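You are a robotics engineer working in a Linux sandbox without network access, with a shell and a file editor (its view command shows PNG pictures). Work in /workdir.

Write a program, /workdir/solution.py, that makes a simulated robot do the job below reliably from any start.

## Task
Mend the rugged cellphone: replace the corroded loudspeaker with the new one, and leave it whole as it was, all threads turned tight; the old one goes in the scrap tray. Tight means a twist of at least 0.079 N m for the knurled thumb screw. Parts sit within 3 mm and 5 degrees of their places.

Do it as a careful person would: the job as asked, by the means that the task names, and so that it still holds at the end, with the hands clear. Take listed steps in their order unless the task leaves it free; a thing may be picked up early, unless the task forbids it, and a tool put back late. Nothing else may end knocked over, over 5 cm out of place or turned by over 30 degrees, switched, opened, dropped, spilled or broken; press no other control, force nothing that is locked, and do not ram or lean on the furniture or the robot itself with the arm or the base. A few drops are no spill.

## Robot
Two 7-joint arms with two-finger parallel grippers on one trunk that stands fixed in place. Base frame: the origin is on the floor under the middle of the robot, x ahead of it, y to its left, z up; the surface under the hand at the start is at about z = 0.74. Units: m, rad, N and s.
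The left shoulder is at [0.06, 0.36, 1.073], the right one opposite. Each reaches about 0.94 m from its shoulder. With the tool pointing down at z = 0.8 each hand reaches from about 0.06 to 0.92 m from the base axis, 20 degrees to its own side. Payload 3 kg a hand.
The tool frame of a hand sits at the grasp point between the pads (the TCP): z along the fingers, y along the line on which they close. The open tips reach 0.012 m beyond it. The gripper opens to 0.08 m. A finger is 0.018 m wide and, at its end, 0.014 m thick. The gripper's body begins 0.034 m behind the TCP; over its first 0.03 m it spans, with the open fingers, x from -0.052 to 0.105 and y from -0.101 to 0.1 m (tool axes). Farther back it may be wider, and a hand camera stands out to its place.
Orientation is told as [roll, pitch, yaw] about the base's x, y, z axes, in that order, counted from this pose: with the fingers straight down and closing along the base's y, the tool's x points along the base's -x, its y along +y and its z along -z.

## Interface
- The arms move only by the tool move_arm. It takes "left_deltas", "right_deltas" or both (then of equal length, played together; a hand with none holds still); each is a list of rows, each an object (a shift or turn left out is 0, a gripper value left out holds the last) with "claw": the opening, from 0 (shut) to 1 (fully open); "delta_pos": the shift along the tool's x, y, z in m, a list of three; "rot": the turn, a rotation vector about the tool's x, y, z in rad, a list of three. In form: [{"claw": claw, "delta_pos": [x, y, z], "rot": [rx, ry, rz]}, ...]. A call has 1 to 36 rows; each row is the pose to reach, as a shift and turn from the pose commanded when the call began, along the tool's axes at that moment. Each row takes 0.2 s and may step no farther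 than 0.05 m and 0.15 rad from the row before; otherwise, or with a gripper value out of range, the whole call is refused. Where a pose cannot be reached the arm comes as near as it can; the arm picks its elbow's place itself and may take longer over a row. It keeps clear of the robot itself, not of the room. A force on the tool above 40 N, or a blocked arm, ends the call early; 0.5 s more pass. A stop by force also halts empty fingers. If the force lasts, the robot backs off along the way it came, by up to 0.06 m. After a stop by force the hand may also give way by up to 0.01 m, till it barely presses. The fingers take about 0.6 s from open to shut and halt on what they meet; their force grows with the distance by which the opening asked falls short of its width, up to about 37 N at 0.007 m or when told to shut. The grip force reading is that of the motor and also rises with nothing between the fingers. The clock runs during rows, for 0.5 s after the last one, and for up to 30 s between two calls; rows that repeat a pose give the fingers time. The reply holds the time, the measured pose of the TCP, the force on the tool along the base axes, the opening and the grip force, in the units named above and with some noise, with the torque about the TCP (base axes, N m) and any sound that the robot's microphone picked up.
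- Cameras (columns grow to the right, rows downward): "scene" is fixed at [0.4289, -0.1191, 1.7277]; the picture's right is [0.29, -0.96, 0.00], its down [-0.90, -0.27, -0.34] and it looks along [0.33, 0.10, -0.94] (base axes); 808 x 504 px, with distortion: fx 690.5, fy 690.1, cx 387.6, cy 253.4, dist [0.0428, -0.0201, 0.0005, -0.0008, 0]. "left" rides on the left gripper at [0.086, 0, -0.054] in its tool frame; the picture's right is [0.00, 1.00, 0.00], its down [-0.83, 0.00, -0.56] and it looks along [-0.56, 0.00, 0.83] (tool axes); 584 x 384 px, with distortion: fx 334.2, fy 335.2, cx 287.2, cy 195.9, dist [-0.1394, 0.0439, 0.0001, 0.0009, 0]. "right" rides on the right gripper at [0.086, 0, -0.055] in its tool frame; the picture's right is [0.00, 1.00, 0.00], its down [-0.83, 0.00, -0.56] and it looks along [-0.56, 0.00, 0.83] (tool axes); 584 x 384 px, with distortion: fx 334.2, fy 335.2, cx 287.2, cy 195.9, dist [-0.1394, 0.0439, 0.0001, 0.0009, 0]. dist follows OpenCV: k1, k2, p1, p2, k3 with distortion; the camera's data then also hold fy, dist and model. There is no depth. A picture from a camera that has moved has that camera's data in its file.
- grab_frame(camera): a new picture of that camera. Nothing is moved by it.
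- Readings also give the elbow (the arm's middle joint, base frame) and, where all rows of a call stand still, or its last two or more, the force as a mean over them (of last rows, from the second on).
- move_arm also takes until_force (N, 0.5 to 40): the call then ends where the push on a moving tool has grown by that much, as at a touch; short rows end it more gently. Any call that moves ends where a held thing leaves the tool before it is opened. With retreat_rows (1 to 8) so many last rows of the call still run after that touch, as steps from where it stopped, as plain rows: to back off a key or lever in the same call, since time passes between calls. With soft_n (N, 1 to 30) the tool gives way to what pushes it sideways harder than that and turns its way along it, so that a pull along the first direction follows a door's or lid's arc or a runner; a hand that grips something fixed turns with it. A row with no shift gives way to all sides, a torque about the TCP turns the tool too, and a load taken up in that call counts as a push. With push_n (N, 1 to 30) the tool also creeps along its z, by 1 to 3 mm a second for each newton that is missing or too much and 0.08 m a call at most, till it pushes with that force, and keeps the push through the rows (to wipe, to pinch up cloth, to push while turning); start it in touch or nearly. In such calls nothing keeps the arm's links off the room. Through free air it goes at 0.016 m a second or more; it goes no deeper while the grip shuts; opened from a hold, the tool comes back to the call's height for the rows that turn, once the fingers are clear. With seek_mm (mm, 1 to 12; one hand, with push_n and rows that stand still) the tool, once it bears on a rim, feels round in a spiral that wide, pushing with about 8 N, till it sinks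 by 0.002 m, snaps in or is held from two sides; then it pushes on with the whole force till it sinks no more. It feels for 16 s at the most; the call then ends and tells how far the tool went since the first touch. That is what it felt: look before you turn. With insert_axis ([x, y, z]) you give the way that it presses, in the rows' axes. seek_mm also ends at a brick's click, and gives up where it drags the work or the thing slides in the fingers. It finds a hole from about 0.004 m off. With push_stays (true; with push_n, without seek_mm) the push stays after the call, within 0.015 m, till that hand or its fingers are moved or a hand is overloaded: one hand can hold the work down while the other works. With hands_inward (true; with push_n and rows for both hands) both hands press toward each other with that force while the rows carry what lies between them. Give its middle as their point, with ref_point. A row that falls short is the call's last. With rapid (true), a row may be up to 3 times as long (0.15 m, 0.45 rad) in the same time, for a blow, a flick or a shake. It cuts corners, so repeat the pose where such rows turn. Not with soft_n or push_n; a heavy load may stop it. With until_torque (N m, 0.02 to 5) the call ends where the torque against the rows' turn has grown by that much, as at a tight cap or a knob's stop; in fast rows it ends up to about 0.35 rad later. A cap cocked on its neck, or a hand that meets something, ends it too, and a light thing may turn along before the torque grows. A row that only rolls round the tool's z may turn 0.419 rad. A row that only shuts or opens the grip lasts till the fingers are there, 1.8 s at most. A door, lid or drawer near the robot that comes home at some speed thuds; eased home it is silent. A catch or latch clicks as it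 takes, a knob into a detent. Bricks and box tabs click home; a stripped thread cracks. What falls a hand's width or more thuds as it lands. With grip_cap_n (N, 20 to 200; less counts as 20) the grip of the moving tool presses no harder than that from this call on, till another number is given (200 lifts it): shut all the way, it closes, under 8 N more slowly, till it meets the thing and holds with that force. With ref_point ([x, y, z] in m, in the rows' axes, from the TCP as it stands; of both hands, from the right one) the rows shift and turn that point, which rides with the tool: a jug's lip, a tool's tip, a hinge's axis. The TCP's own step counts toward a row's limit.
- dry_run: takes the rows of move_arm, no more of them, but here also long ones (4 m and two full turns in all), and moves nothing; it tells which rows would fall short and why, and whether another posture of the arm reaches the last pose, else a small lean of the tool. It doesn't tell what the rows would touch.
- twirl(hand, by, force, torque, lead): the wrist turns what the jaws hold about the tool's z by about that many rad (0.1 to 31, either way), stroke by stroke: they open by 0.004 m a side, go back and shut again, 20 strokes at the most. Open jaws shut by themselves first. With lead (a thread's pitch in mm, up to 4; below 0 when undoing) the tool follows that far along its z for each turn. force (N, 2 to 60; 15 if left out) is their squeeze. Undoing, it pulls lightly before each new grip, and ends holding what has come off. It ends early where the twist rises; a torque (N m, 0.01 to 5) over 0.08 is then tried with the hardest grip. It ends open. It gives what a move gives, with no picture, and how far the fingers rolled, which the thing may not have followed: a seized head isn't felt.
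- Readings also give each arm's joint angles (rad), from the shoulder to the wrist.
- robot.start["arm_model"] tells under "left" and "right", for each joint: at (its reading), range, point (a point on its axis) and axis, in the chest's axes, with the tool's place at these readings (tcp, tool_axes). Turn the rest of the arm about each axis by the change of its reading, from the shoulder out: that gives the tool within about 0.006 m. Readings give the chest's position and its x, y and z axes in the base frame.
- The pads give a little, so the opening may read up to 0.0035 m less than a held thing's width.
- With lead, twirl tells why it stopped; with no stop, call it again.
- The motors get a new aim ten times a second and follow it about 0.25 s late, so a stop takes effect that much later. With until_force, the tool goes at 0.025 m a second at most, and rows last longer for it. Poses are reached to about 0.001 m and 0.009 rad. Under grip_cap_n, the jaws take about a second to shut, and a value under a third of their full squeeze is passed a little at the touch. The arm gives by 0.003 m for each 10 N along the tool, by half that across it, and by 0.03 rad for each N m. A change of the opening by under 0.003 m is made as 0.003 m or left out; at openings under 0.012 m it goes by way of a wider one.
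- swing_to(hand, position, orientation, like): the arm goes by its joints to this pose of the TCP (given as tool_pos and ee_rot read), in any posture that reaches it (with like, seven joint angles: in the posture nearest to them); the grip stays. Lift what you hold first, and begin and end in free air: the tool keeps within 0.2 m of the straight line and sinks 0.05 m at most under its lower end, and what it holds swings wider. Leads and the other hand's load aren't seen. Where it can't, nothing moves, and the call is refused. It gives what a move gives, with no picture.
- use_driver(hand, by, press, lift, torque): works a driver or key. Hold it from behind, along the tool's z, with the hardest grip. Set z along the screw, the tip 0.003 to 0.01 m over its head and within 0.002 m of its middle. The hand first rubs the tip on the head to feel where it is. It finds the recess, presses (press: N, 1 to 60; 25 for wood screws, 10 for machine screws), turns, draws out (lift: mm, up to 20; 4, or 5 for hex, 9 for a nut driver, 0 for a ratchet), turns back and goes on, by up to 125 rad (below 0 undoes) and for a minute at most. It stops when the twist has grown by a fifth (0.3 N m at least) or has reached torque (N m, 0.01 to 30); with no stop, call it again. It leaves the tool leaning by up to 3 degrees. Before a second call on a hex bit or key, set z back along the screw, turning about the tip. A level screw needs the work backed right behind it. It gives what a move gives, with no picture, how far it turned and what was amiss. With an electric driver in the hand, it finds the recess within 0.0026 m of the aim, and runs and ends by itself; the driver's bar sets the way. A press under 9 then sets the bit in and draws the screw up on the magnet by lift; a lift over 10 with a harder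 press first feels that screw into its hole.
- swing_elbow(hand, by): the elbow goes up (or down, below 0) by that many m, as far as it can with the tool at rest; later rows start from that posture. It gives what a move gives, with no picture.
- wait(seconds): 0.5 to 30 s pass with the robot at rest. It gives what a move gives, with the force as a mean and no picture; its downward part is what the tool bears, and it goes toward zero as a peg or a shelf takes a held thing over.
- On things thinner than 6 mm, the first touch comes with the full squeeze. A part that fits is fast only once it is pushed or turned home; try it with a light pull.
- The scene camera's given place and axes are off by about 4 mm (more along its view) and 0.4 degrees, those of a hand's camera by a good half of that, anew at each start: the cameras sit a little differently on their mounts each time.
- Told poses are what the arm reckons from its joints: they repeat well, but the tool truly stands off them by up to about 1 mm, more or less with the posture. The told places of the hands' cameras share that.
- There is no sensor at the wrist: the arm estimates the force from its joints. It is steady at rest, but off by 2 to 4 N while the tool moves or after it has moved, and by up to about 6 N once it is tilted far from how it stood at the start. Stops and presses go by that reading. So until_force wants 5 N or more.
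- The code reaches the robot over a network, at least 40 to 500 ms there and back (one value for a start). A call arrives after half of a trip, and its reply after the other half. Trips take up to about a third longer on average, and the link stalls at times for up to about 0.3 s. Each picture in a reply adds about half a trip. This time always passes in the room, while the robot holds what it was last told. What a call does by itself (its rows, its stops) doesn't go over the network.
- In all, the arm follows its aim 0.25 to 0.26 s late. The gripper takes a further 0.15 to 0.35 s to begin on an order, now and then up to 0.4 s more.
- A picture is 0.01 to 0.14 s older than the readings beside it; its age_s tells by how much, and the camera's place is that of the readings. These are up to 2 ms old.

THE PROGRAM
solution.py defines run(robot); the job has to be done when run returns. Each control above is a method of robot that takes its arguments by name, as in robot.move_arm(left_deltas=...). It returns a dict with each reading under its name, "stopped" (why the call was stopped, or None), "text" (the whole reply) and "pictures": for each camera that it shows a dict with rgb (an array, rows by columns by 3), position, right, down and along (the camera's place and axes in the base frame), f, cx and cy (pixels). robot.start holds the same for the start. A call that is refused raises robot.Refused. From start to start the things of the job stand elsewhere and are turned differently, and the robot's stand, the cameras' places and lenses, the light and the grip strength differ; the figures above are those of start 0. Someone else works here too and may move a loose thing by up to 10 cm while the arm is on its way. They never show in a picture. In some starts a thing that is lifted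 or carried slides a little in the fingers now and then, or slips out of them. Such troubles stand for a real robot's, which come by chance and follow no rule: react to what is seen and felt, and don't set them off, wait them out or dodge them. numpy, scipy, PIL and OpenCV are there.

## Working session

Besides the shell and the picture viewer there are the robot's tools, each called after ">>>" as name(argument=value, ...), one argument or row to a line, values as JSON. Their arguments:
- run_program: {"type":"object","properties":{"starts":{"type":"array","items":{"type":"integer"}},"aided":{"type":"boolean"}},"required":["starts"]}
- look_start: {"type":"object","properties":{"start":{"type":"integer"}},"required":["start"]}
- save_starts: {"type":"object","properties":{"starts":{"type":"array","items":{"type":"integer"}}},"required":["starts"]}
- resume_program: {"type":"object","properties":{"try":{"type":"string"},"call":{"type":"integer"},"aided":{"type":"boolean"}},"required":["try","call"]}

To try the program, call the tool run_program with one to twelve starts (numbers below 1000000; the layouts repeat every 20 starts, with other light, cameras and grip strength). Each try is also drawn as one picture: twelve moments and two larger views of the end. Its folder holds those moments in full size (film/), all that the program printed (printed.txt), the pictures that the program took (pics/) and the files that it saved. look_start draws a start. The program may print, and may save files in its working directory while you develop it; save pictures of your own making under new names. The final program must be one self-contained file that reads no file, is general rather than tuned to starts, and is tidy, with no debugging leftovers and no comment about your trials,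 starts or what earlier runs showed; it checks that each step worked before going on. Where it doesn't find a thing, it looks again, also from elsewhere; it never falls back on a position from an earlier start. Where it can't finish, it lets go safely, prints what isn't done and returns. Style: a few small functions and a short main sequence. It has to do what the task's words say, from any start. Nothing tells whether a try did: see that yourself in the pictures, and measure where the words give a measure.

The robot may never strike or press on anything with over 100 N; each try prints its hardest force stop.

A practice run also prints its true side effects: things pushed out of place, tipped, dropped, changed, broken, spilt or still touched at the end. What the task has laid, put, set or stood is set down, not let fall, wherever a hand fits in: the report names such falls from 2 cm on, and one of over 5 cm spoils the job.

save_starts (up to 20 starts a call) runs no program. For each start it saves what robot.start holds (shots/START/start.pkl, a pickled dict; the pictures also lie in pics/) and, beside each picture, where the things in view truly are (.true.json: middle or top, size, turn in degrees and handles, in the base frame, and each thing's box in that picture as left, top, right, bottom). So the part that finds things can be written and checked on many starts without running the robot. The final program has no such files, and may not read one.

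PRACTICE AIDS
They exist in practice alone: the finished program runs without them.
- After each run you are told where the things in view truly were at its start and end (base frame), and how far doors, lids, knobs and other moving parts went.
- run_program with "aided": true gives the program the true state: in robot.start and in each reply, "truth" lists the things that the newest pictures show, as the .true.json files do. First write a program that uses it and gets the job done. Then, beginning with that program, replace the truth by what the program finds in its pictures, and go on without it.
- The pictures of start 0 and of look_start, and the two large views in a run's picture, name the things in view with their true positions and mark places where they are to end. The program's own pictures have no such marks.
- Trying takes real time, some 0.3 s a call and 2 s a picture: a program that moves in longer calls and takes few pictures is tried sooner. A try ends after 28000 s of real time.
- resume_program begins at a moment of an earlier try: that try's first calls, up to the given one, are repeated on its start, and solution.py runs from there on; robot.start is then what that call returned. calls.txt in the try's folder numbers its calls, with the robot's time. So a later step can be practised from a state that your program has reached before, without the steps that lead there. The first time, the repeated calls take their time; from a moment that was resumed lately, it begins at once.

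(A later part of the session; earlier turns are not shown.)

```bash
cd /workdir; ls; ls dev; wc -l dev/sol.py; cat dev/sol.py | sed -n 1,420p
```

```text
dev
pics
runs
shots
solution.py
start0
R.pkl
R_sp.pkl
a.png
b.png
core.py
e1.py
e10.py
e11.py
e12.py
e2.py
e3.py
e4.py
e5.py
e6.py
e7.py
e8.py
e9.py
ed.py
f.sh
hook.py
lg.sh
lk.py
loc.py
mf.py
mont.py
p.out
p.py
res.py
s4.py
sc0.png
sc1.png
sc2.png
sc3.png
sl.py
sm.py
sol.py
sol_v1.py
sol_v2.py
t1.py
t10.py
t11.py
t12.py
t13.py
t14.py
t2.py
t3.py
t4.py
t5.py
t6.py
t7.py
t8.py
t9.py
tr.py
vl.py
x1.py
x2.py
x3.py
x4.py
xlib.py
880 dev/sol.py
"""Replace the loudspeaker of a rugged cellphone, looking with the two hand cameras.

Poses are 4x4 matrices in the base frame. A part's pose lies in the middle of its top face,
z up, x along the phone; a hand's pose is its TCP, z up along the fingers, y across the jaws.
"""
from collections import namedtuple
from itertools import chain, product

import cv2
import numpy as np
from scipy.spatial.transform import Rotation

MM = 0.001
TABLE = 0.74
TIPS = 0.0125      # from the TCP to the ends of the fingers
CLEAR = 0.041      # above the table: the top of the closed phone
REACH = 0.79       # from the shoulder, with the fingers straight down
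ALONG = -np.pi / 2  # the yaw at which the phone is first looked for
PITCH = 0.8        # of the thumb screws, in mm
TIGHT = 0.079      # N m
THREAD = 0.0042    # the way of a thumb screw from resting on its thread to tight
SMALL = 0.03       # a load narrower than this doesn't block the camera's view
STEEP = 0.6        # the most that the hand can lean near the table, any way
LEAN = 0.96        # the most that it can lean away from its camera
TRIES = 6
CELL, CELLS = 0.004, 100  # of a map of the table: the size of a cell, and how many lie each side of its middle
FLIP = np.diag([-1.0, 1.0, -1.0, 1.0])


class Stuck(Exception):
    """A step can't be finished."""


class Slipped(Exception):
    """The held part has left the fingers."""


# ---------------------------------------------------------------- geometry

def pose(x=0.0, y=0.0, z=0.0, yaw=0.0, pitch=0.0, roll=0.0):
    m = np.eye(4)
    m[:3, :3] = Rotation.from_euler('ZXY', [yaw, roll, pitch]).as_matrix()
    m[:3, 3] = x, y, z
    return m


def numbers(m):
    return np.r_[m[:3, 3], Rotation.from_matrix(m[:3, :3]).as_euler('ZXY')[[0, 2, 1]]]


def nudge(m, step):
    """The pose shifted by step[:3] and turned by step[3:], in its own axes."""
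    change = np.eye(4)
    change[:3, :3] = Rotation.from_rotvec(step[3:]).as_matrix()
    change[:3, 3] = step[:3]
    return m @ change


def offset(a, b):
    """The step that nudges a to b."""
    change = np.linalg.inv(a) @ b
    return np.r_[change[:3, 3], Rotation.from_matrix(change[:3, :3]).as_rotvec()]


def place(at, points):
    return points @ at[:3, :3].T + at[:3, 3]


def raised(m, by):
    return pose(z=by) @ m


def at_height(m, z):
    return raised(m, z - m[2, 3])


def level(m):
    return pose(*numbers(m)[:4])


def apart(a, b):
    return np.linalg.norm(a[:2, 3] - b[:2, 3])


def tilt(m):
    return np.arccos(np.clip(m[2, 2], -1, 1))


def heading(a, b):
    """The yaw of the line between two poses, taken in its outward sense."""
    return wrap(np.arctan2(*(b - a)[1::-1, 3]), np.pi)


def wrap(angle, period=2 * np.pi):
    return (angle + period / 2) % period - period / 2


# ---------------------------------------------------------------- what the parts look like

LIGHT = np.array([1.0, 0.0, 0.0])
DARK = -np.array([0.5, 0.7, 0.0])
GOLD = np.array([0.7, 0.0, -0.7])
RED = np.array([0.7, -0.7, 0.0])
RUST = np.array([0.9, -0.5, 0.0])
STEEL = np.array([0.2, -0.2, 0.8])
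PALE = np.array([0.7, -0.5, 0.4])


def spaced(count):
    count = int(round(count))
    return (np.arange(count) + 0.5) / max(count, 1) * 2 - 1


def edge(tone, long, wide, corner=0.0, x=0.0, y=0.0, z=0.0, wall=0.0, gap=2.0, keep=None):
    """Points round a rounded rectangle (mm). For each, five vectors: its place, the edge's direction,
    the way in, the change of colour on going in, and the way to the foot of its wall."""
    half = [long / 2 - corner, wide / 2 - corner]
    rows = []
    for side in range(4):
        c, s = np.cos(side * np.pi / 2), np.sin(side * np.pi / 2)
        out, along = half[side % 2], half[1 - side % 2]
        local = [(out + corner, t * along, 0.0) for t in spaced(2 * along / gap)]
        local += [(out + corner * np.cos(t), along + corner * np.sin(t), t)
                  for t in (spaced(corner * np.pi / 2 / gap) + 1) * np.pi / 4]
        rows += [(x + c * u - s * v, y + s * u + c * v, t + side * np.pi / 2) for u, v, t in local]
    return np.array([[(u * MM, v * MM, z * MM), (-np.sin(t), np.cos(t), 0), (-np.cos(t), -np.sin(t), 0), tone,
                      (0, 0, wall * MM)] for u, v, t in rows if keep is None or keep(u, v)])


def ring(tone, size, **where):
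    return edge(tone, size, size, size / 2, gap=min(size / 5, 2), **where)


def flank(model, x, z):
    """A model drawn on the side of a part that is up when it has pitched over, round that point (mm)."""
    turned = model @ pose(pitch=np.pi / 2)[:3, :3]
    turned[:, 0] += x * MM, 0, z * MM
    turned[:, 3] = model[:, 3]
    return turned


def knurl(up):
    """The two rims of a lying screw's head, as far down as its band shines."""
    rims = [edge(PALE, 16.2, 16.2, 8.1, z=z, gap=1.2, keep=lambda u, v: u < -up) for z in (-0.5, -7.5)]
    rims[0][:, 2], rims[1][:, 2] = (0, 0, -1), (0, 0, 1)
    return np.vstack(rims)


# height: of the top over the foot; least: the share of its edges that has to be seen;
# twin: the turn after which it looks the same; width: between the jaws; rise: of the TCP over the top in a grip;
# guises: further models, each with a pitch at which the part can rest
Part = namedtuple('Part', 'name model height least twin width rise guises', defaults=(2 * np.pi, 0.0, 0.0, ()))
ROUND = 0.001

SHELL = Part('rear shell', np.vstack(
    [edge(DARK, 33.9, 39.9, 4, x=-6), ring(DARK, 10.7, x=-35), edge(GOLD, 127.2, 57.2, 9, wall=-20, gap=8)]
    + [edge(DARK, 1.65, 22, x=x, gap=5.4) for x in (21, 25, 29, 33, 37)]), 0.020, 0.6, width=0.058, rise=-0.002)
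BATTERY = Part('battery', np.vstack(
    [edge(LIGHT, 44.3, 35.35, x=4.2)] + [edge(GOLD, 5.8, 5.15, x=-23.7, y=y, keep=lambda u, v: u > -26)
                                         for y in (-8, 0, 8)]), 0.008, 0.7, width=0.038, rise=0.006)
FRAME = Part('inner frame', np.vstack(
    [edge(LIGHT, 94.7, 46.8, gap=2.5, keep=lambda u, v: abs(u) > 34), ring(DARK, 4.4, x=-40.7),
     edge(GOLD, 6, 24, x=-30.9, z=4, wall=-4, gap=1.5, keep=lambda u, v: u < -31.4)]
    + [edge(DARK, 1.1, 18, x=x, gap=6) for x in (34.6, 37.1)]), 0.002, 0.6, width=0.047, rise=0.010)
NEW = Part('new loudspeaker', np.vstack(
    [edge(DARK, 12.9, 19.8, 3, z=-1, gap=1.2), edge(LIGHT, 7.4, 12.1, 1.7, z=-1, gap=1.2)]),
    0.007, 0.7, np.pi, 0.028, 0.009, [(flank(edge(STEEL, 6, 28, 0.5, wall=-19, gap=1.2), -10, -4), np.pi / 2),
                                      (edge(STEEL, 20, 28, 2, z=-7, wall=6, gap=1.2), np.pi)])
OLD = Part('corroded loudspeaker', edge(RUST, 20, 28, 2, z=-1, gap=1.2), 0.007, 0.58, np.pi, 0.028, 0.009,
           [(edge(tone, 20, 28, 2, z=-1, wall=-6, gap=1.2), 0.0) for tone in (-RED, GOLD)]
           + [(flank(edge(tone, 6, 28, 0.5, wall=-19, gap=1.2), -10, -4), np.pi / 2) for tone in (-RED, GOLD)])
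SHANK = flank(edge(PALE, 10, 2.7, 0.8, gap=1.2, keep=lambda u, v: u < 3), -0.8, -13)
SCREW = Part('thumb screw', ring(STEEL, 16, z=-0.6), 0.018, 0.7, ROUND, 0.016, 0.0035,
             [(knurl(3.5), 1.0), (ring(PALE, 16.2, z=-0.5, wall=-7), 1.0), (np.vstack([knurl(4), SHANK]), np.pi / 2),
              (ring(STEEL, 16, z=-7.5), np.pi)])
UPPER, LOWER = SCREW._replace(name='upper thumb screw'), SCREW._replace(name='lower thumb screw')
TIP = SCREW._replace(model=edge(DARK, 3.2, 3.2, 1.6, z=-18, gap=0.5, keep=lambda u, v: u < 0.2))
POSTS = Part('open phone', np.vstack([ring(GOLD, 9.45, x=x) for x in (-55.3, 55.3)]), 0.0385, 0.7, np.pi)
POCKET = Part('speaker pocket', np.vstack(
    [edge(GOLD, 3.4, 5.4, y=y, gap=1) for y in (-6, 6)] + [edge(DARK, 23.2, 31.4, z=3, wall=-3)]), 0.021, 0.65, np.pi)
STAND = Part('screw stand', edge(DARK, 35.8, 89.7, wall=-2, gap=3), 0.002, 0.75, np.pi)
TRAY = Part('scrap tray', edge(RED, 85.5, 111, 8, z=-2, wall=-16.5, gap=5), 0.022, 0.55, np.pi)
REST = Part('spare part rest', edge(LIGHT, 70, 70, 8, gap=4), 0.003, 0.75, np.pi / 2)

# how far a fit may move a pose (m, rad): lying flat, flat at any height, lying anyhow, between the jaws
FLAT = np.array([1, 1, 1e-6, 1e-5, 1e-5, 1])
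LEVEL = np.array([1, 1, 0.003, 1e-5, 1e-5, 1])
LOOSE = np.array([1, 1, 0.005, 0.05, 0.05, 1])
FREE = np.array([1, 1, 1, 0.5, 0.5, 1])
HELD = np.array([0.005, 0.001, 0.002, 0.005, 0.02, 0.01])
SIDEWAYS = np.array([0.005, 0.002, 1e-6, 1e-5, 1e-5, 1e-5])


# ---------------------------------------------------------------- seeing

def project(rows, onto):
    """The places and inward normals of an outline under a mapping onto a plane."""
    uv, along, inward = (onto(rows[:, 0] + 1e-4 * way) for way in (0, rows[:, 1], rows[:, 2]))
    normal = (along - uv)[:, ::-1] * [1, -1]
    normal /= np.linalg.norm(normal, axis=1)[:, None] + 1e-15
    return uv, normal * np.sign(np.sum(normal * (inward - uv), 1))[:, None]


class Look:
    """One picture of a hand camera."""

    def __init__(self, picture, hand, mount):
        self.lens, self.hand, self.camera = picture, hand, hand @ mount
        self.rgb = cv2.GaussianBlur(picture['rgb'].astype(np.float32), (0, 0), 0.6)

    def pixels(self, points, camera=None):
        camera = self.camera if camera is None else camera
        ahead = (points - camera[:3, 3]) @ camera[:3, :3]
        x, y = (np.clip(ahead[..., k] / np.maximum(ahead[..., 2], MM), -2, 2) for k in (0, 1))
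        k1, k2, p1, p2, k3 = self.lens['dist']
        r = x * x + y * y
        grow = 1 + r * (k1 + r * (k2 + r * k3))
        u = x * grow + 2 * p1 * x * y + p2 * (r + 2 * x * x)
        v = y * grow + 2 * p2 * x * y + p1 * (r + 2 * y * y)
        return np.stack([self.lens['f'] * u + self.lens['cx'], self.lens['fy'] * v + self.lens['cy']], -1)

    def inside(self, uv):
        return np.all((uv > 3) & (uv < np.array(self.rgb.shape[1::-1]) - 4), -1)

    def colours(self, uv, rgb=None):
        return cv2.remap(self.rgb if rgb is None else rgb, uv.astype(np.float32), None, cv2.INTER_CUBIC,
                         borderMode=cv2.BORDER_REPLICATE)

    def pixel_size(self, at):
        return np.linalg.norm(self.camera[:3, 3] - at[:3, 3]) / self.lens['f']

    def top_view(self, at, cells, cell):
        """The plane of a pose seen from above (rows along its x), and which cells are in the picture."""
        x, y = np.mgrid[-cells:cells + 1, -cells:cells + 1] * cell
        uv = self.pixels(place(at, np.dstack([x, y, 0 * x])))
        soft = cv2.GaussianBlur(self.rgb, (0, 0), 0.5 * cell / self.pixel_size(at))
        return self.colours(uv, soft), self.inside(uv)

    def outline(self, model, at):
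        """The model as the camera sees it: a wall that faces the camera ends at its foot."""
        eye, model = place(np.linalg.inv(at), self.camera[:3, 3]), model.copy()
        facing = np.sum((eye - model[:, 0]) * model[:, 2], 1) < 0
        model[facing, 0] += model[facing, 4]
        return model

    def edges(self, model, at, reach):
        """Pairs each point of the model with the best edge within so many pixels.
        Gives the points, their edges' pixels and normals, and how many points might have been paired."""
        rows = self.outline(model, at)
        uv, normal = project(rows, lambda points: self.pixels(place(at, points)))
        steps = np.arange(-reach - 1, reach + 1.1, 0.5)
        colours = self.colours(uv[:, None] + steps[:, None] * normal[:, None])
        profile = np.einsum('nsc,nc->ns', colours, rows[:, 3])
        slope = (profile[:, 2:] - profile[:, :-2]) / (colours.mean((1, 2))[:, None] + 15)
        peak = (slope[:, 1:-1] >= slope[:, 2:]) & (slope[:, 1:-1] > slope[:, :-2])
        best = np.argmax(slope[:, 1:-1] * peak / (1 + (steps[2:-2] / reach) ** 2), 1)
        each = np.arange(len(rows))
        before, top, after = (slope[each, best + k] for k in range(3))
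        shift = steps[best + 2] + 0.25 * (after - before) / np.maximum(2 * top - before - after, 1e-6)
        seen = self.inside(uv)
        good = seen & peak[each, best] & (top > 0.04)
        return rows[good, 0], (uv + shift[:, None] * normal)[good], normal[good], max(seen.sum(), 0.6 * len(rows))

    def misses(self, edges, at, camera=None):
        points, uv, normal, _ = edges
        return np.sum((self.pixels(place(at, points), camera) - uv) * normal, 1)

    def match(self, part, at):
        """The share of the part's edges that the picture shows where they belong."""
        edges = self.edges(part.model, at, 2)
        return np.sum(np.abs(self.misses(edges, at)) < 1) / edges[3]


def solve(misses, step, give, reach):
    """Least squares that heeds stray edges little and keeps the step to about `give`."""
    for _ in range(3):
        miss = misses(step)
        weight = 1 / np.hypot(1, miss / max(0.4, reach / 4))
        slopes = np.array([misses(step + 1e-6 * unit) - miss for unit in np.eye(len(step))]) * 1e6
        step = step - np.linalg.lstsq(np.vstack([(slopes * weight).T, np.diag(1 / give)]),
                                      np.r_[miss * weight, step / give], rcond=None)[0]
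    return step


def fit(looks, part, guess, give, reach=8):
    """Pulls the part's model onto the pictures' edges; gives its pose and how well it matches."""
    flat, step = level(guess), np.zeros(6)
    lie = np.linalg.inv(flat) @ guess
    for pixels in (reach, reach * 0.6, 3, 2):
        edges = [(look, look.edges(part.model, nudge(flat, step) @ lie, pixels)) for look in looks]
        step = solve(lambda x: np.concatenate([look.misses(each, nudge(flat, x) @ lie) for look, each in edges]),
                     step, give, pixels)
    at = nudge(flat, step) @ lie
    return at, np.mean([look.match(part, at) for look in looks])


def candidates(look, model, near, spread, turn, lie=np.eye(4)):
    """The three poses within a distance and a turn of a level pose at which the picture is most like the model,
    each with how many pixels it may be off."""
    size = np.linalg.norm(model[:, 0], axis=1).max()
    cell = max(size / 22, look.pixel_size(near), spread / 100)
    border = int(max(size * 1.3, 0.02) / cell) + 2
    top, seen = look.top_view(near, int(spread / cell) + border, cell)
    top = np.log(np.maximum(cv2.GaussianBlur(top, (0, 0), 0.7), 0) + 20)
    field = np.dstack(np.gradient(top, axis=(0, 1)))
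    field *= seen[..., None] / (np.linalg.norm(field, axis=2, keepdims=True) + 0.05)
    eye = place(np.linalg.inv(near), look.camera[:3, 3])

    def shadow(points):
        return (eye + (points - eye) * (eye[2] / (eye[2] - points[:, 2:])))[:, :2]

    best, best_yaw = -np.inf, 0.0
    for yaw in turn * spaced(max(1, 2 * turn * size / cell / 1.5)):
        turned = pose(yaw=yaw) @ lie
        rows = look.outline(model, near @ turned)
        points, normals = project(rows, lambda points: shadow(place(turned, points)))
        stamp = np.zeros((2 * border + 1, 2 * border + 1, 6), np.float32)
        cells = np.clip(np.round(points / cell).astype(int) + border, 0, 2 * border)
        np.add.at(stamp, tuple(cells.T), (normals[:, :, None] * rows[:, None, 3] / len(rows)).reshape(-1, 6))
        score = cv2.matchTemplate(field.astype(np.float32), stamp, cv2.TM_CCORR)
        best_yaw = np.where(score > best, yaw, best_yaw)
        best = np.maximum(score, best)
    for _ in range(3):
        row, column = np.unravel_index(np.argmax(best), best.shape)
        x, y = (np.array([row, column]) - len(best) // 2) * cell
        yield near @ pose(x, y, 0, best_yaw[row, column]) @ lie, 3 + 2 * cell / look.pixel_size(near)
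        cv2.circle(best, (int(column), int(row)), max(2, border // 3), -1e9, -1)


def search(look, part, near, spread, turn=np.pi):
    """The poses near a pose, and tilted like it, at which a picture shows the part; the likeliest first."""
    flat = level(near)
    guesses = candidates(look, part.model, flat, spread, min(turn, part.twin / 2), np.linalg.inv(flat) @ near)
    found = [fit([look], part, at, LEVEL, reach) for at, reach in [*guesses, (near, 8)]]
    return [at for at, match in sorted(found, key=lambda each: -each[1]) if match > 0.45]


def shapes(part):
    """The part with each of its models, and the pitch at which that holds."""
    return [(part, 0.0)] + [(part._replace(model=model), pitch) for model, pitch in part.guises]


def bare(look, near):
    """A map of the table round a place: 1 in the cells that show nothing else."""
    top, seen = look.top_view(pose(*near[:2, 3], TABLE), CELLS, CELL)
    tint = np.log(np.maximum(top, 0) + 10)
    tint -= np.median(tint[seen], 0)
    shade = tint.mean(2)
    return np.uint8(seen & (np.abs(tint - shade[..., None]).max(2) < 0.1) & (np.abs(shade) < 0.5))


def free_spots(look, near, needed):
    """The places on the table with so much bare room round them, the nearest first."""
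    room = cv2.distanceTransform(np.pad(bare(look, near), 1), cv2.DIST_L2, 5)[1:-1, 1:-1] * CELL
    steps = (np.argwhere(room > needed) - CELLS) * CELL
    return (pose(*(near[:2, 3] + step), TABLE) for step in sorted(steps, key=np.linalg.norm))


def anyhow(looks, part, near, spread):
    """The poses, in any attitude and at any height, at which several looks show the part. The likeliest come
    first: those that match well, show its face and have bare table round them."""
    lies = [(shape, pose(pitch=pitch)) for shape, pitch in shapes(part)]
    if part.width > SMALL:
        lies += [(part, pose(**{way: by})) for way in ('pitch', 'roll') for by in (0.35, -0.35)]
    found, alone = [], cv2.blur(np.mean([bare(look, near) for look in looks], 0), (11, 11))
    for look, (shape, lie) in product(looks, lies):
        for at, _ in candidates(look, shape.model, pose(*near[:2, 3], TABLE + 0.02), spread,
                                np.pi if tilt(lie) else part.twin / 2, lie):
            ray = look.camera[:3, 3] - at[:3, 3]
            at = max((pose(*ray / ray[2] * up) @ at for up in np.arange(-0.021, 0.04, 0.003)),
                     key=lambda at: sum(each.match(shape, at) for each in looks))
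            at, match = fit(looks, shape, at, LEVEL if part.twin == ROUND else FREE)
            if match > 0.52 and min(at[2, 3], (at @ pose(z=-part.height))[2, 3]) > TABLE - 0.004:
                cell = np.clip((at - near)[:2, 3] / CELL + CELLS, 0, 2 * CELLS).astype(int)
                found.append((match + 0.15 * (shape is part) + 0.4 * alone[tuple(cell)], at))
    return [at for _, at in sorted(found, key=lambda each: -each[0])]


# ---------------------------------------------------------------- moving

class Hand:
    """One arm with its camera. Rows count from the pose last told, so that is kept as `aim`."""

    def __init__(self, robot, side):
        self.robot, self.side, self.sign, self.load = robot, side, {'left': 1, 'right': -1}[side], None
        self.read(robot.start)
        self.aim = self.at
        self.shoulder = np.add(robot.start['chest position'], robot.start['arm_model'][side]['point'][0])
        low, high = robot.start['arm_model'][side]['range'][6]
        self.wrist_middle, self.wrist_reach = (low + high) / 2, (high - low) / 2 - 0.1
        picture, camera = robot.start['pictures'][side], np.eye(4)
        camera[:3] = np.transpose([picture[key] for key in ('right', 'down', 'along', 'position')])
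        self.mount = nudge(np.eye(4), offset(self.at, camera))

    def read(self, reply):
        roll, pitch, yaw = reply[self.side + '_ee_rot']
        self.at = pose(*reply[self.side + '_tool_pos'], yaw, pitch) @ pose(roll=roll)
        self.width, self.stopped = reply[self.side + '_width'], reply['stopped']
        self.wrist, self.twist = reply[self.side + '_joint angles'][6], reply[self.side + '_torque'][2]

    def bearing(self, at):
        return np.arctan2(*(at[:3, 3] - self.shoulder)[1::-1])

    def strain(self, at):
        """How far a place lies beyond reach with the fingers straight down."""
        return max(0.0, np.linalg.norm((at[:3, 3] - self.shoulder)[:2]) - REACH)

    def easy_yaw(self, at):
        """The yaw at which the wrist would stand in the middle of its range at that place."""
        return (numbers(self.aim)[3] - self.sign * (self.wrist - self.wrist_middle)
                + self.bearing(at) - self.bearing(self.aim))

    def facing(self, at):
        """The two wrists are mirror images: the right hand takes things the other way round."""
        return at if self.side == 'left' else at @ pose(yaw=np.pi)

    def leaning(self, at):
        """The pose with the fingers leaning outward as far as is needed to reach it."""
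        out, lean = self.bearing(at), np.eye(4)
        lean[:3, 3] = at[:3, 3]
```

```bash
cd /workdir; cat dev/sol.py | sed -n 420,880p
```

```text
        lean[:3, 3] = at[:3, 3]
        return lean @ pose(yaw=out, pitch=-5 * self.strain(at)) @ pose(yaw=-out) @ np.linalg.inv(lean) @ at

    def over(self, at):
        """The pose high enough for the fingers and their load to pass over everything."""
        return at_height(at, max(at[2, 3], TABLE + CLEAR + TIPS + (self.load.height if self.load else 0.014)))

    def play(self, path, opening=None, **options):
        steps = [offset(self.aim @ FLIP, at @ FLIP).tolist() for at in path]
        rows = [dict(delta_pos=step[:3], rot=step[3:]) for step in steps]
        if opening is not None:
            rows[0]['claw'] = min(opening / 0.08, 1.0)
        self.read(self.robot.move_arm(**{self.side + '_deltas': rows}, **options))
        self.aim = self.at if self.stopped else path[-1]
        if self.load and (self.width < self.load.width - 0.005 or 'left the tool' in (self.stopped or '')):
            self.load = None
            raise Slipped('a part has slipped out of the fingers')

    def move(self, goal, opening=None, step=None, settle=0, **options):
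        """Goes straight to a pose, turning the way round that the wrist allows."""
        pace, turn = (0.008, 0.08) if self.load else (0.04, 0.12)
        start, end, middle = numbers(self.aim), numbers(goal), self.easy_yaw(goal)
        end[3] = middle + np.clip(wrap(end[3] - middle), -self.wrist_reach, self.wrist_reach)
        rows = max(np.linalg.norm((end - start)[:3]) / (step or pace), np.linalg.norm((end - start)[3:]) / turn)
        goal = pose(*end)
        path = [pose(*each) for each in np.linspace(start, end, int(rows) + 2)[1:]] + [goal] * settle
        for first in range(0, len(path), 25):
            self.play(path[first:first + 25], opening, **options)
            if self.stopped and options:
                return
            if self.stopped:
                raise Stuck(f'the {self.side} arm was stopped: {self.stopped}')
        if settle:
            miss = offset(goal, self.at)
            self.aim = nudge(goal, miss / 2 if np.linalg.norm(miss * [1, 1, 1, 0.1, 0.1, 0.1]) < 0.0025 else miss)

    def lower(self, goal, force=6, step=0.002):
        """Goes down gently to a pose, or as far as it can; gives the height that is left."""
        self.move(goal, step=step, until_force=force)
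        if self.stopped:
            self.aim = at_height(goal, self.at[2, 3])
        return self.at[2, 3] - goal[2, 3]

    def seek(self):
        self.play([self.aim] * 3, push_n=8, seek_mm=3)
        self.aim = self.at

    def rise(self):
        self.move(self.over(self.aim), step=0.006, until_force=20)
        if self.stopped:
            raise Stuck(f'the {self.side} hand is caught')

    def jaws(self, opening):
        self.load = None
        self.play([self.aim], opening)

    def twirl(self, screw, **options):
        """Sets the open jaws on a screw's head and turns it; gives the reply."""
        self.jaws(SCREW.width + 0.008)
        self.move(pose(*screw[:2, 3], screw[2, 3] + SCREW.rise, numbers(self.at)[3]), step=0.002)
        reply = self.robot.twirl(hand=self.side, **options)
        self.read(reply)
        self.aim = self.at
        return reply

    def look(self, view):
        self.move(view, None if self.load else 0.08, settle=2)
        return Look(self.robot.grab_frame(camera=self.side)['pictures'][self.side], self.at, self.mount)

    def view(self, at, height):
        """The pose at that height over a place from which the camera has it in sight."""
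        back = min(0.0, 0.054 - 0.6 * height)
        return self.leaning(self.over(self.facing(level(at)) @ pose(back, 0, height)))

    def overview(self, at, height, yaw):
        """The pose that high over the table from which the camera looks outward at a place."""
        return self.leaning(pose(*at[:2, 3], TABLE + height, yaw) @ pose(0.054 - 0.6 * height))

    def retire(self):
        self.move(pose(0.45, self.sign * 0.4, TABLE + 0.26), 0.08)


def calibrate(hand, shell):
    """Finds how the camera truly sits on the hand, from views of the shell from all sides."""
    easy = hand.easy_yaw(shell)
    views = [(1, 0.0, 0.16), (1, 0.07, 0.06), (1, -0.07, 0.06), (2, 0.0, 0.045), (0, 0.0, 0.045), (-1, 0.0, 0.08),
             (-2, 0.0, 0.045)]
    looks = [hand.look(hand.leaning(pose(*shell[:3, 3], easy + hand.sign * yaw) @ pose(0, aside, up)))
             for yaw, aside, up in views]
    found = search(looks[0], SHELL, shell, 0.03, 0.2)
    shell, step = at_height(found[0], shell[2, 3]) if found else shell, np.zeros(12)
    give = np.r_[FLAT, [0.01] * 3, [0.004] * 3]
    for pixels in (20, 12, 7, 4, 2, 2):
        model = SHELL.model if pixels < 5 else SHELL.model[SHELL.model[:, 0, 0] < 0.015]
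        edges = [(look, look.edges(model, nudge(shell, step[:6]), pixels)) for look in looks]
        step = solve(lambda x: np.concatenate([
            look.misses(each, nudge(shell, x[:6]), look.hand @ nudge(hand.mount, x[6:])) for look, each in edges]),
            step, give, pixels)
        for look in looks:
            look.camera = look.hand @ nudge(hand.mount, step[6:])
    if np.median([look.match(SHELL, nudge(shell, step[:6])) for look in looks]) < 0.6:
        raise Stuck(f'the pictures of the {hand.side} camera make no sense')
    hand.mount = nudge(hand.mount, step[6:])


def measure(hand, part, near):
    """The pose of a part that lies about like that, from two close looks; or None."""
    view = hand.view(near, 0.045)
    aside = hand.look(view @ pose(0, -np.copysign(0.04, view[0, 1]), 0.02))
    for shape in [shape for shape, pitch in shapes(part) if pitch == 0]:
        for at in search(aside, shape, near, 0.02, 0.3)[:1]:
            looks = [aside, hand.look(hand.view(at, 0.045))]
            at, match = fit(looks, shape, at, LOOSE)
            if match > part.least:
                top = near[2, 3] if abs(at[2, 3] - near[2, 3]) < 0.0015 else at[2, 3]
                return fit(looks, shape, at_height(level(at), top), FLAT, 4)[0] if tilt(at) < 0.05 else at
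    return None


def plainly(part, at, before):
    """Of the poses that look the same, the one that is turned as before, or, if overturned, that pitches forward."""
    if tilt(at) > STEEP:
        return at @ pose(yaw=np.pi) if numbers(at)[4] < 0 and part.twin <= np.pi else at
    turn = numbers(at)[3] - numbers(before)[3]
    return at @ pose(yaw=wrap(turn, part.twin) - turn)


def grasp(hand, part, grip):
    """Shuts the jaws on a part with the hand at a pose; tells whether they hold it."""
    grip = at_height(grip, max(grip[2, 3], TABLE + TIPS + 0.0037 * tilt(grip)))
    hand.move(hand.over(grip @ pose(z=0.013)), part.width + 0.014, settle=1)
    if hand.lower(grip, 8) < max(0.002, TIPS - part.rise - 0.0035):
        hand.jaws(0.0)
    if abs(hand.width + 0.001 - part.width) < 0.002:
        return True
    let_go(hand, part)
    return False


def let_go(hand, part):
    hand.jaws(part.width + 0.014)
    hand.rise()


def drag(hand, part, at, spot):
    """Draws a part toward a free spot with the shut fingers on its top; gives its pose then."""
    top = pose(*place(at, np.array([0, 0, -0.004])), 0.0 if part.twin == ROUND else numbers(hand.facing(at))[3])
    hand.move(hand.over(hand.leaning(raised(top, 0.04))), 0.0, settle=3)
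    hand.lower(at_height(hand.aim, TABLE + TIPS))
    way = (spot - at)[:2, 3] * min(1, 0.05 / apart(at, spot))
    hand.play([pose(*way * share) @ hand.aim for share in np.linspace(0.04, 1, 25)], push_n=7)
    hand.aim = hand.at
    hand.rise()
    return pose(*way) @ at


def lift(hand, part, at):
    """Lifts the gripped part from its pose; gives its pose in the hand, which the jaws have centred."""
    x, _, z, yaw, pitch, _ = numbers(np.linalg.inv(hand.at) @ at)
    hand.load = part
    hand.rise()
    return pose(x, 0, z, np.pi * round(yaw / np.pi), pitch)


def lay_down(hand):
    """Lowers the load till it or the fingers touch, and lets go."""
    hand.lower(at_height(hand.aim, TABLE + TIPS))
    let_go(hand, hand.load)


def tumble(hand, part, at, spot):
    """Lays a gripped part that has overturned at a spot, as near upright as it can rest; gives its pose then."""
    grip = lift(hand, part, at)
    rests = [pitch for _, pitch in shapes(part) if pitch > 0 or part.twin != ROUND]
    rest = min(rests, key=lambda pitch: (pitch < tilt(grip) - STEEP - 0.1, pitch))
    goal = spot @ pose(z=0.01, yaw=hand.bearing(spot) - hand.sign * np.pi / 2, pitch=rest)
    hand.move(raised(hand.over(goal @ np.linalg.inv(grip)), 0.008), settle=2)
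    lay_down(hand)
    return goal


def carry(hand, grip, goal):
    """Carries the part over its goal, a long one lengthwise lest it roll over in a fall.
    Gives its pose in the hand as it is then seen."""
    end = hand.over(hand.leaning(goal @ np.linalg.inv(grip)))
    if hand.load.width > SMALL and apart(hand.aim, end) > 0.03:
        for at in [pose(*each[:3, 3], heading(hand.aim, end)) for each in (hand.aim, end)]:
            hand.move(hand.leaning(at))
    look = hand.look(end)
    fits = [(*fit([look], hand.load, look.hand @ raised(grip, -slid), HELD, 12), slid)
            for slid in np.arange(0, TIPS - hand.load.rise, 0.004)]
    at, match, _ = max(fits, key=lambda each: each[1] - 5 * each[2])
    return np.linalg.inv(look.hand) @ at if match > hand.load.least else grip


def put(hand, grip, goal, slack):
    """Lowers the held part to its goal, feeling for it if it lands on a rim; tells whether it got there."""
    down = hand.leaning(goal @ np.linalg.inv(grip))
    hand.move(at_height(down, hand.aim[2, 3] - 0.003))
    if hand.lower(raised(down, -0.005)) - 0.005 > slack:
        hand.seek()
    return abs(hand.at[2, 3] - down[2, 3]) < slack


def insert(hand, look, grip, goal, depth):
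    """Feels for a hole with light taps of the held screw, whose tip the look shows; tells whether it went in."""
    for aside in [np.eye(4)] * 2 + [pose(yaw=turn) @ pose(0.0012) @ pose(yaw=-turn) for turn in np.arange(6) * 2.4]:
        at, match = fit([look], TIP, look.hand @ grip, SIDEWAYS, 14)
        grip = np.linalg.inv(look.hand) @ at if match > TIP.least else grip
        down = hand.leaning(goal @ aside @ np.linalg.inv(grip))
        hand.move(at_height(down, hand.aim[2, 3]))
        hand.lower(raised(down, depth + 0.001))
        sunk = depth + 0.005 - hand.lower(raised(down, -0.005), step=0.001)
        if not hand.stopped or sunk > 0.55 * depth:
            return bool(hand.stopped)
        if sunk < max(0.002, 0.4 * depth):
            grip = raised(grip, sunk)
        hand.move(raised(hand.aim, max(sunk, 0) + 0.004))
    return False


def undo(hand, at, tight):
    """Turns the gripped screw from its pose till it comes off its thread; gives its pose then."""
    left = 1.12 * (tight + THREAD - at[2, 3]) / MM / PITCH * 2 * np.pi
    for _ in range(14):
        left += hand.twirl(at_height(at, tight), by=-31, force=20, lead=-PITCH)['fingers rolled']
        if hand.width < SCREW.width + 0.003 and left < 0:
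            hand.jaws(0.0)
            return pose(*at[:2, 3], tight + 0.0095, numbers(hand.at)[3])
    raise Stuck('a thumb screw does not come off')


def stroke(hand):
    """Turns the screw on a little with the hardest grip; gives the twist that it bore."""
    hand.jaws(0.0)
    hand.play([hand.aim @ pose(yaw=-turn) for turn in (0.03, 0.06, 0.09)])
    twist = hand.twist
    hand.jaws(SCREW.width + 0.008)
    return twist - hand.twist


def tighten(hand, at):
    """Turns a screw down to a pose and then tight; tells whether it is felt to be tight."""
    for _ in range(8):
        if hand.twirl(raised(at, 0.003), by=31, force=15, lead=PITCH, torque=0.1)['stopped']:
            hand.move(pose(*at[:2, 3], at[2, 3] + SCREW.rise, hand.easy_yaw(at) + 1), settle=1)
            twists = [stroke(hand) for _ in range(8)]
            if np.mean(twists) > 0.6 * TIGHT:
                while len(twists) < 16 or len(twists) < 24 and np.mean(twists[-10:]) < TIGHT:
                    twists.append(stroke(hand))
                hand.rise()
                return np.mean(twists[-10:]) > TIGHT
    raise Stuck('a thumb screw does not take')


# ---------------------------------------------------------------- the job

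# mark: the thing by which the place is found (None: the base); at: the part's pose on it;
# slack: in the depth felt; play and turn: in the pose seen
Seat = namedtuple('Seat', 'mark at slack play turn', defaults=(0.0015, 0.002, 0.05))


class Bench:
    """The two hands, and where each thing was last seen."""

    def __init__(self, robot):
        self.hands = Hand(robot, 'left'), Hand(robot, 'right')
        self.hand, self.seen, self.phone, self.vacated = self.hands[1], {}, None, []

    def use(self, hand):
        if hand is not self.hand:
            self.hand.retire()
        self.hand = hand
        return hand

    def hand_for(self, *places):
        return self.use(min(self.hands, key=lambda hand: max(map(hand.strain, places))))

    def where(self, seat):
        return seat.at if seat.mark is None else self.seen[seat.mark.name] @ seat.at

    def sight(self, part, near):
        for height, yaw in product((0.33, 0.26), (0.0, 0.6, -0.6)):
            for at in search(self.hand.look(self.hand.overview(near, height, yaw)), part, near, height * 0.9):
                self.seen[part.name] = at_height(at, near[2, 3])
                return
        raise Stuck(f'the {part.name} is nowhere to be seen')

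    def sightings(self, part, near):
        """Rough poses at which a part may lie, seen from higher up and several sides."""
        far = self.phone[0, 3]
        others = {UPPER.name, LOWER.name, OLD.name, NEW.name} & set(self.seen) - {part.name}
        for height, spread in ((0.13, 0.1), (0.2, 0.16), (0.33, 0.28)):
            middle = pose(min(near[0, 3], far), near[1, 3])
            looks = [self.hand.look(self.hand.overview(middle, height, yaw)) for yaw in (0.6, 0.0, -0.6)]
            tried = list(self.vacated)
            for at in anyhow(looks, part, near, spread):
                if (len(tried) < len(self.vacated) + 4 and at[0, 3] < far + 0.145 and at[2, 3] < TABLE + 0.07
                        and all(apart(at, self.seen[name]) > 0.012 for name in others)
                        and all(apart(at, other) > 0.008 or abs(tilt(at) - tilt(other)) > 0.3 for other in tried)):
                    tried.append(at)
                    yield plainly(part, at, self.seen[part.name])

    def find(self, part, lost=None):
        """Measures a part where it was last seen, or else looks for it round there or where it was lost."""
        near = self.seen[part.name] if lost is None else lost
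        for guess in chain([near] if lost is None and tilt(near) < STEEP else [], self.sightings(part, near)):
            at = measure(self.hand, part, guess) if tilt(guess) < STEEP else guess
            if at is not None:
                self.seen[part.name] = plainly(part, at, guess)
                return self.seen[part.name]
        raise Stuck(f'the {part.name} is nowhere to be seen')

    def free_spot(self, near, room, hands, anywhere=False):
        """The nearest place with so much room that these hands reach, as a rule on this side of the phone."""
        far = self.phone[0, 3]
        for back in (0.0, 0.15):
            middle = pose(min(near[0, 3], far) - back, near[1, 3])
            for spot in free_spots(self.hand.look(self.hand.overview(middle, 0.33 + back / 2, 0.0)), near, room):
                if (anywhere or spot[0, 3] <= far) and all(hand.strain(spot) == 0 for hand in hands):
                    return spot
        raise Stuck('there is no room to lay a part down')

    def survey(self):
        """Finds the things from high up, and learns each camera on the closed phone."""
        left, right = self.hands
        self.use(left)
        self.sight(SHELL, pose(0.65, 0.15, TABLE + CLEAR, ALONG))
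        self.phone = self.seen[SHELL.name]
        calibrate(left, self.phone)
        self.phone = phone = self.find(SHELL)
        self.sight(STAND, pose(phone[0, 3], phone[1, 3] + 0.15, TABLE + STAND.height))
        calibrate(self.use(right), phone)
        for part in (TRAY, REST):
            self.sight(part, pose(phone[0, 3], phone[1, 3] - 0.2, TABLE + part.height, ALONG))
        for part, x, z in ((POSTS, 0, -2.5), (FRAME, 0, -10.6), (BATTERY, 0, -2.5), (POCKET, 27, -20), (OLD, 27, -13),
                           (UPPER, -55, 10), (LOWER, 55, 10)):
            self.seen[part.name] = phone @ pose(x * MM, 0, z * MM)
        self.seen[NEW.name] = pose(*self.seen[REST.name][:2, 3], TABLE + 0.019, ALONG)

    def take(self, part, seat=None):
        """Grips a part, found by its seat or by itself; gives its pose.
        One that is hemmed in is drawn clear first, and one that has overturned is set right."""
        hand, spot, self.vacated = self.hand, None, []
        for attempt in range(2 * TRIES):
            at = self.find(seat.mark) @ seat.at if seat and attempt < 2 else self.find(part)
            if tilt(at) < STEEP:
                at = at @ pose(yaw=attempt % 2 * np.pi / 2 if part.twin == ROUND else 0)
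                grip = hand.leaning(hand.facing(at) @ pose(z=part.rise))
            else:
                spot = self.free_spot(at, 0.11, [hand]) if spot is None else spot
                lean = LEAN if apart(at, spot) < 0.03 else 0.0
                grip = level(at @ pose(z=-0.004)) @ pose(pitch=lean) @ pose(z=0.004)
            if not grasp(hand, part, grip):
                if attempt:
                    self.vacated.append(at)
                    self.seen[part.name] = drag(hand, part, at, self.free_spot(at, part.width + 0.015, [hand], True))
            elif spot is None or tilt(np.linalg.inv(grip) @ at) < 0.25:
                return at
            else:
                self.seen[part.name] = tumble(hand, part, at, spot)
        raise Stuck(f'the {part.name} cannot be gripped')

    def set_down(self, part, at, seat):
        """Carries the gripped part from its pose into a seat, and lets go once it is felt to be in."""
        hand = self.hand
        grip = lift(hand, part, at)
        for attempt in range(3):
            if attempt:
                hand.rise()
                if seat.mark and part.width < SMALL:
                    self.find(seat.mark)
            goal = self.seen[part.name] = self.where(seat)
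            if part.twin == ROUND:
                look = hand.look(hand.over(hand.leaning(level(self.seen[STAND.name]))))
                if insert(hand, look, grip, goal, seat.slack):
                    return let_go(hand, part)
            else:
                grip = carry(hand, grip, goal)
                if put(hand, grip, goal, seat.slack):
                    return let_go(hand, part)
        return lay_down(hand)

    def bring(self, part, seat, source=None):
        """Takes a part from where it lies and sets it into a seat."""
        hand = self.hand_for(self.seen[part.name], self.where(seat))
        for attempt in range(TRIES):
            if seat.mark and (attempt == 0 or seat.mark in (TRAY, STAND)):
                self.find(seat.mark)
            try:
                at = self.take(part, None if attempt else source)
                tight = self.phone[2, 3] + 0.010
                if part.twin == ROUND and abs(at[2, 3] - tight) < 0.006:
                    at = undo(hand, at, tight)
                self.set_down(part, at, seat)
                at = self.find(part)
            except Slipped:
                hand.rise()
                at = self.find(part, lost=hand.at)
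            miss = offset(self.where(seat), at)
            miss[5] = wrap(miss[5], part.twin)
            if np.linalg.norm(miss[:3]) < seat.play and np.linalg.norm(miss[3:]) < seat.turn:
                return
        raise Stuck(f'the {part.name} does not get to its place')

    def lay_aside(self, part, hands):
        self.hand_for(self.seen[part.name])
        spot = self.free_spot(self.phone, max(np.abs(part.model[:, 0, 0]).max(), part.width / 2 + 0.022) + 0.016, hands)
        yaw = heading(self.phone, spot) if part.width > SMALL else ALONG
        self.bring(part, Seat(None, spot @ pose(z=part.height, yaw=yaw), 0.003, 0.02, 0.5))

    def fit_speaker(self):
        if all(hand.strain(self.seen[NEW.name]) + hand.strain(self.seen[POCKET.name]) for hand in self.hands):
            self.lay_aside(NEW, self.hands)
        self.bring(NEW, Seat(POCKET, pose(z=0.007)))

    def screw_in(self, screw, socket, hole):
        self.bring(screw, hole, socket)
        home = raised(self.take(screw, hole), -THREAD)
        tight, self.seen[screw.name] = tighten(self.hand, home), home
        if abs(self.find(screw)[2, 3] - home[2, 3]) > 0.003:
            raise Stuck(f'the {screw.name} stands proud')
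        if not tight:
            print(f'The {screw.name} is as tight as the fingers can turn it, which may not be enough.')


def plan(bench):
    """The steps of the job: what each one is, and the call that does it."""
    screws = [(screw, Seat(STAND, pose(0, 0.025 * way, 0.0205), 0.0085, 0.004, 0.3),
               Seat(SHELL, pose(-0.055 * way, 0, 0.0142, -ALONG), 0.0038, 0.0035, 0.3))
              for screw, way in ((UPPER, 1), (LOWER, -1))]
    stack = [(SHELL, Seat(POSTS, pose(z=0.0025))), (BATTERY, Seat(FRAME, pose(-0.001, 0, 0.008), play=0.0025)),
             (FRAME, Seat(POSTS, pose(z=-0.0081)))]
    return ([('find the things', bench.survey)]
            + [(f'take out the {screw.name}', bench.bring, screw, socket, hole._replace(at=raised(hole.at, -THREAD)))
               for screw, socket, hole in screws]
            + [(f'take off the {part.name}', bench.lay_aside, part, bench.hands[:1]) for part, _ in stack]
            + [('scrap the old loudspeaker', bench.bring, OLD, Seat(TRAY, pose(z=-0.011), 0.003, 0.042, np.inf)),
               ('fit the new loudspeaker', bench.fit_speaker)]
            + [(f'put back the {part.name}', bench.bring, part, seat) for part, seat in reversed(stack)]
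            + [(f'turn the {screw.name} tight', bench.screw_in, screw, *seats) for screw, *seats in screws])


def run(robot):
    bench = Bench(robot)
    steps = plan(bench)
    troubles = Stuck, Slipped, robot.Refused
    try:
        while steps:
            _, step, *arguments = steps[0]
            step(*arguments)
            steps.pop(0)
    except troubles as trouble:
        print(f'Stopped, as {trouble}. Not done:', '; '.join(step[0] for step in steps))
    try:
        if bench.hand.load:
            lay_down(bench.hand)
        bench.hand.rise()
        bench.hand.retire()
    except troubles as trouble:
        print(f'The hands may not be clear, as {trouble}.')
```

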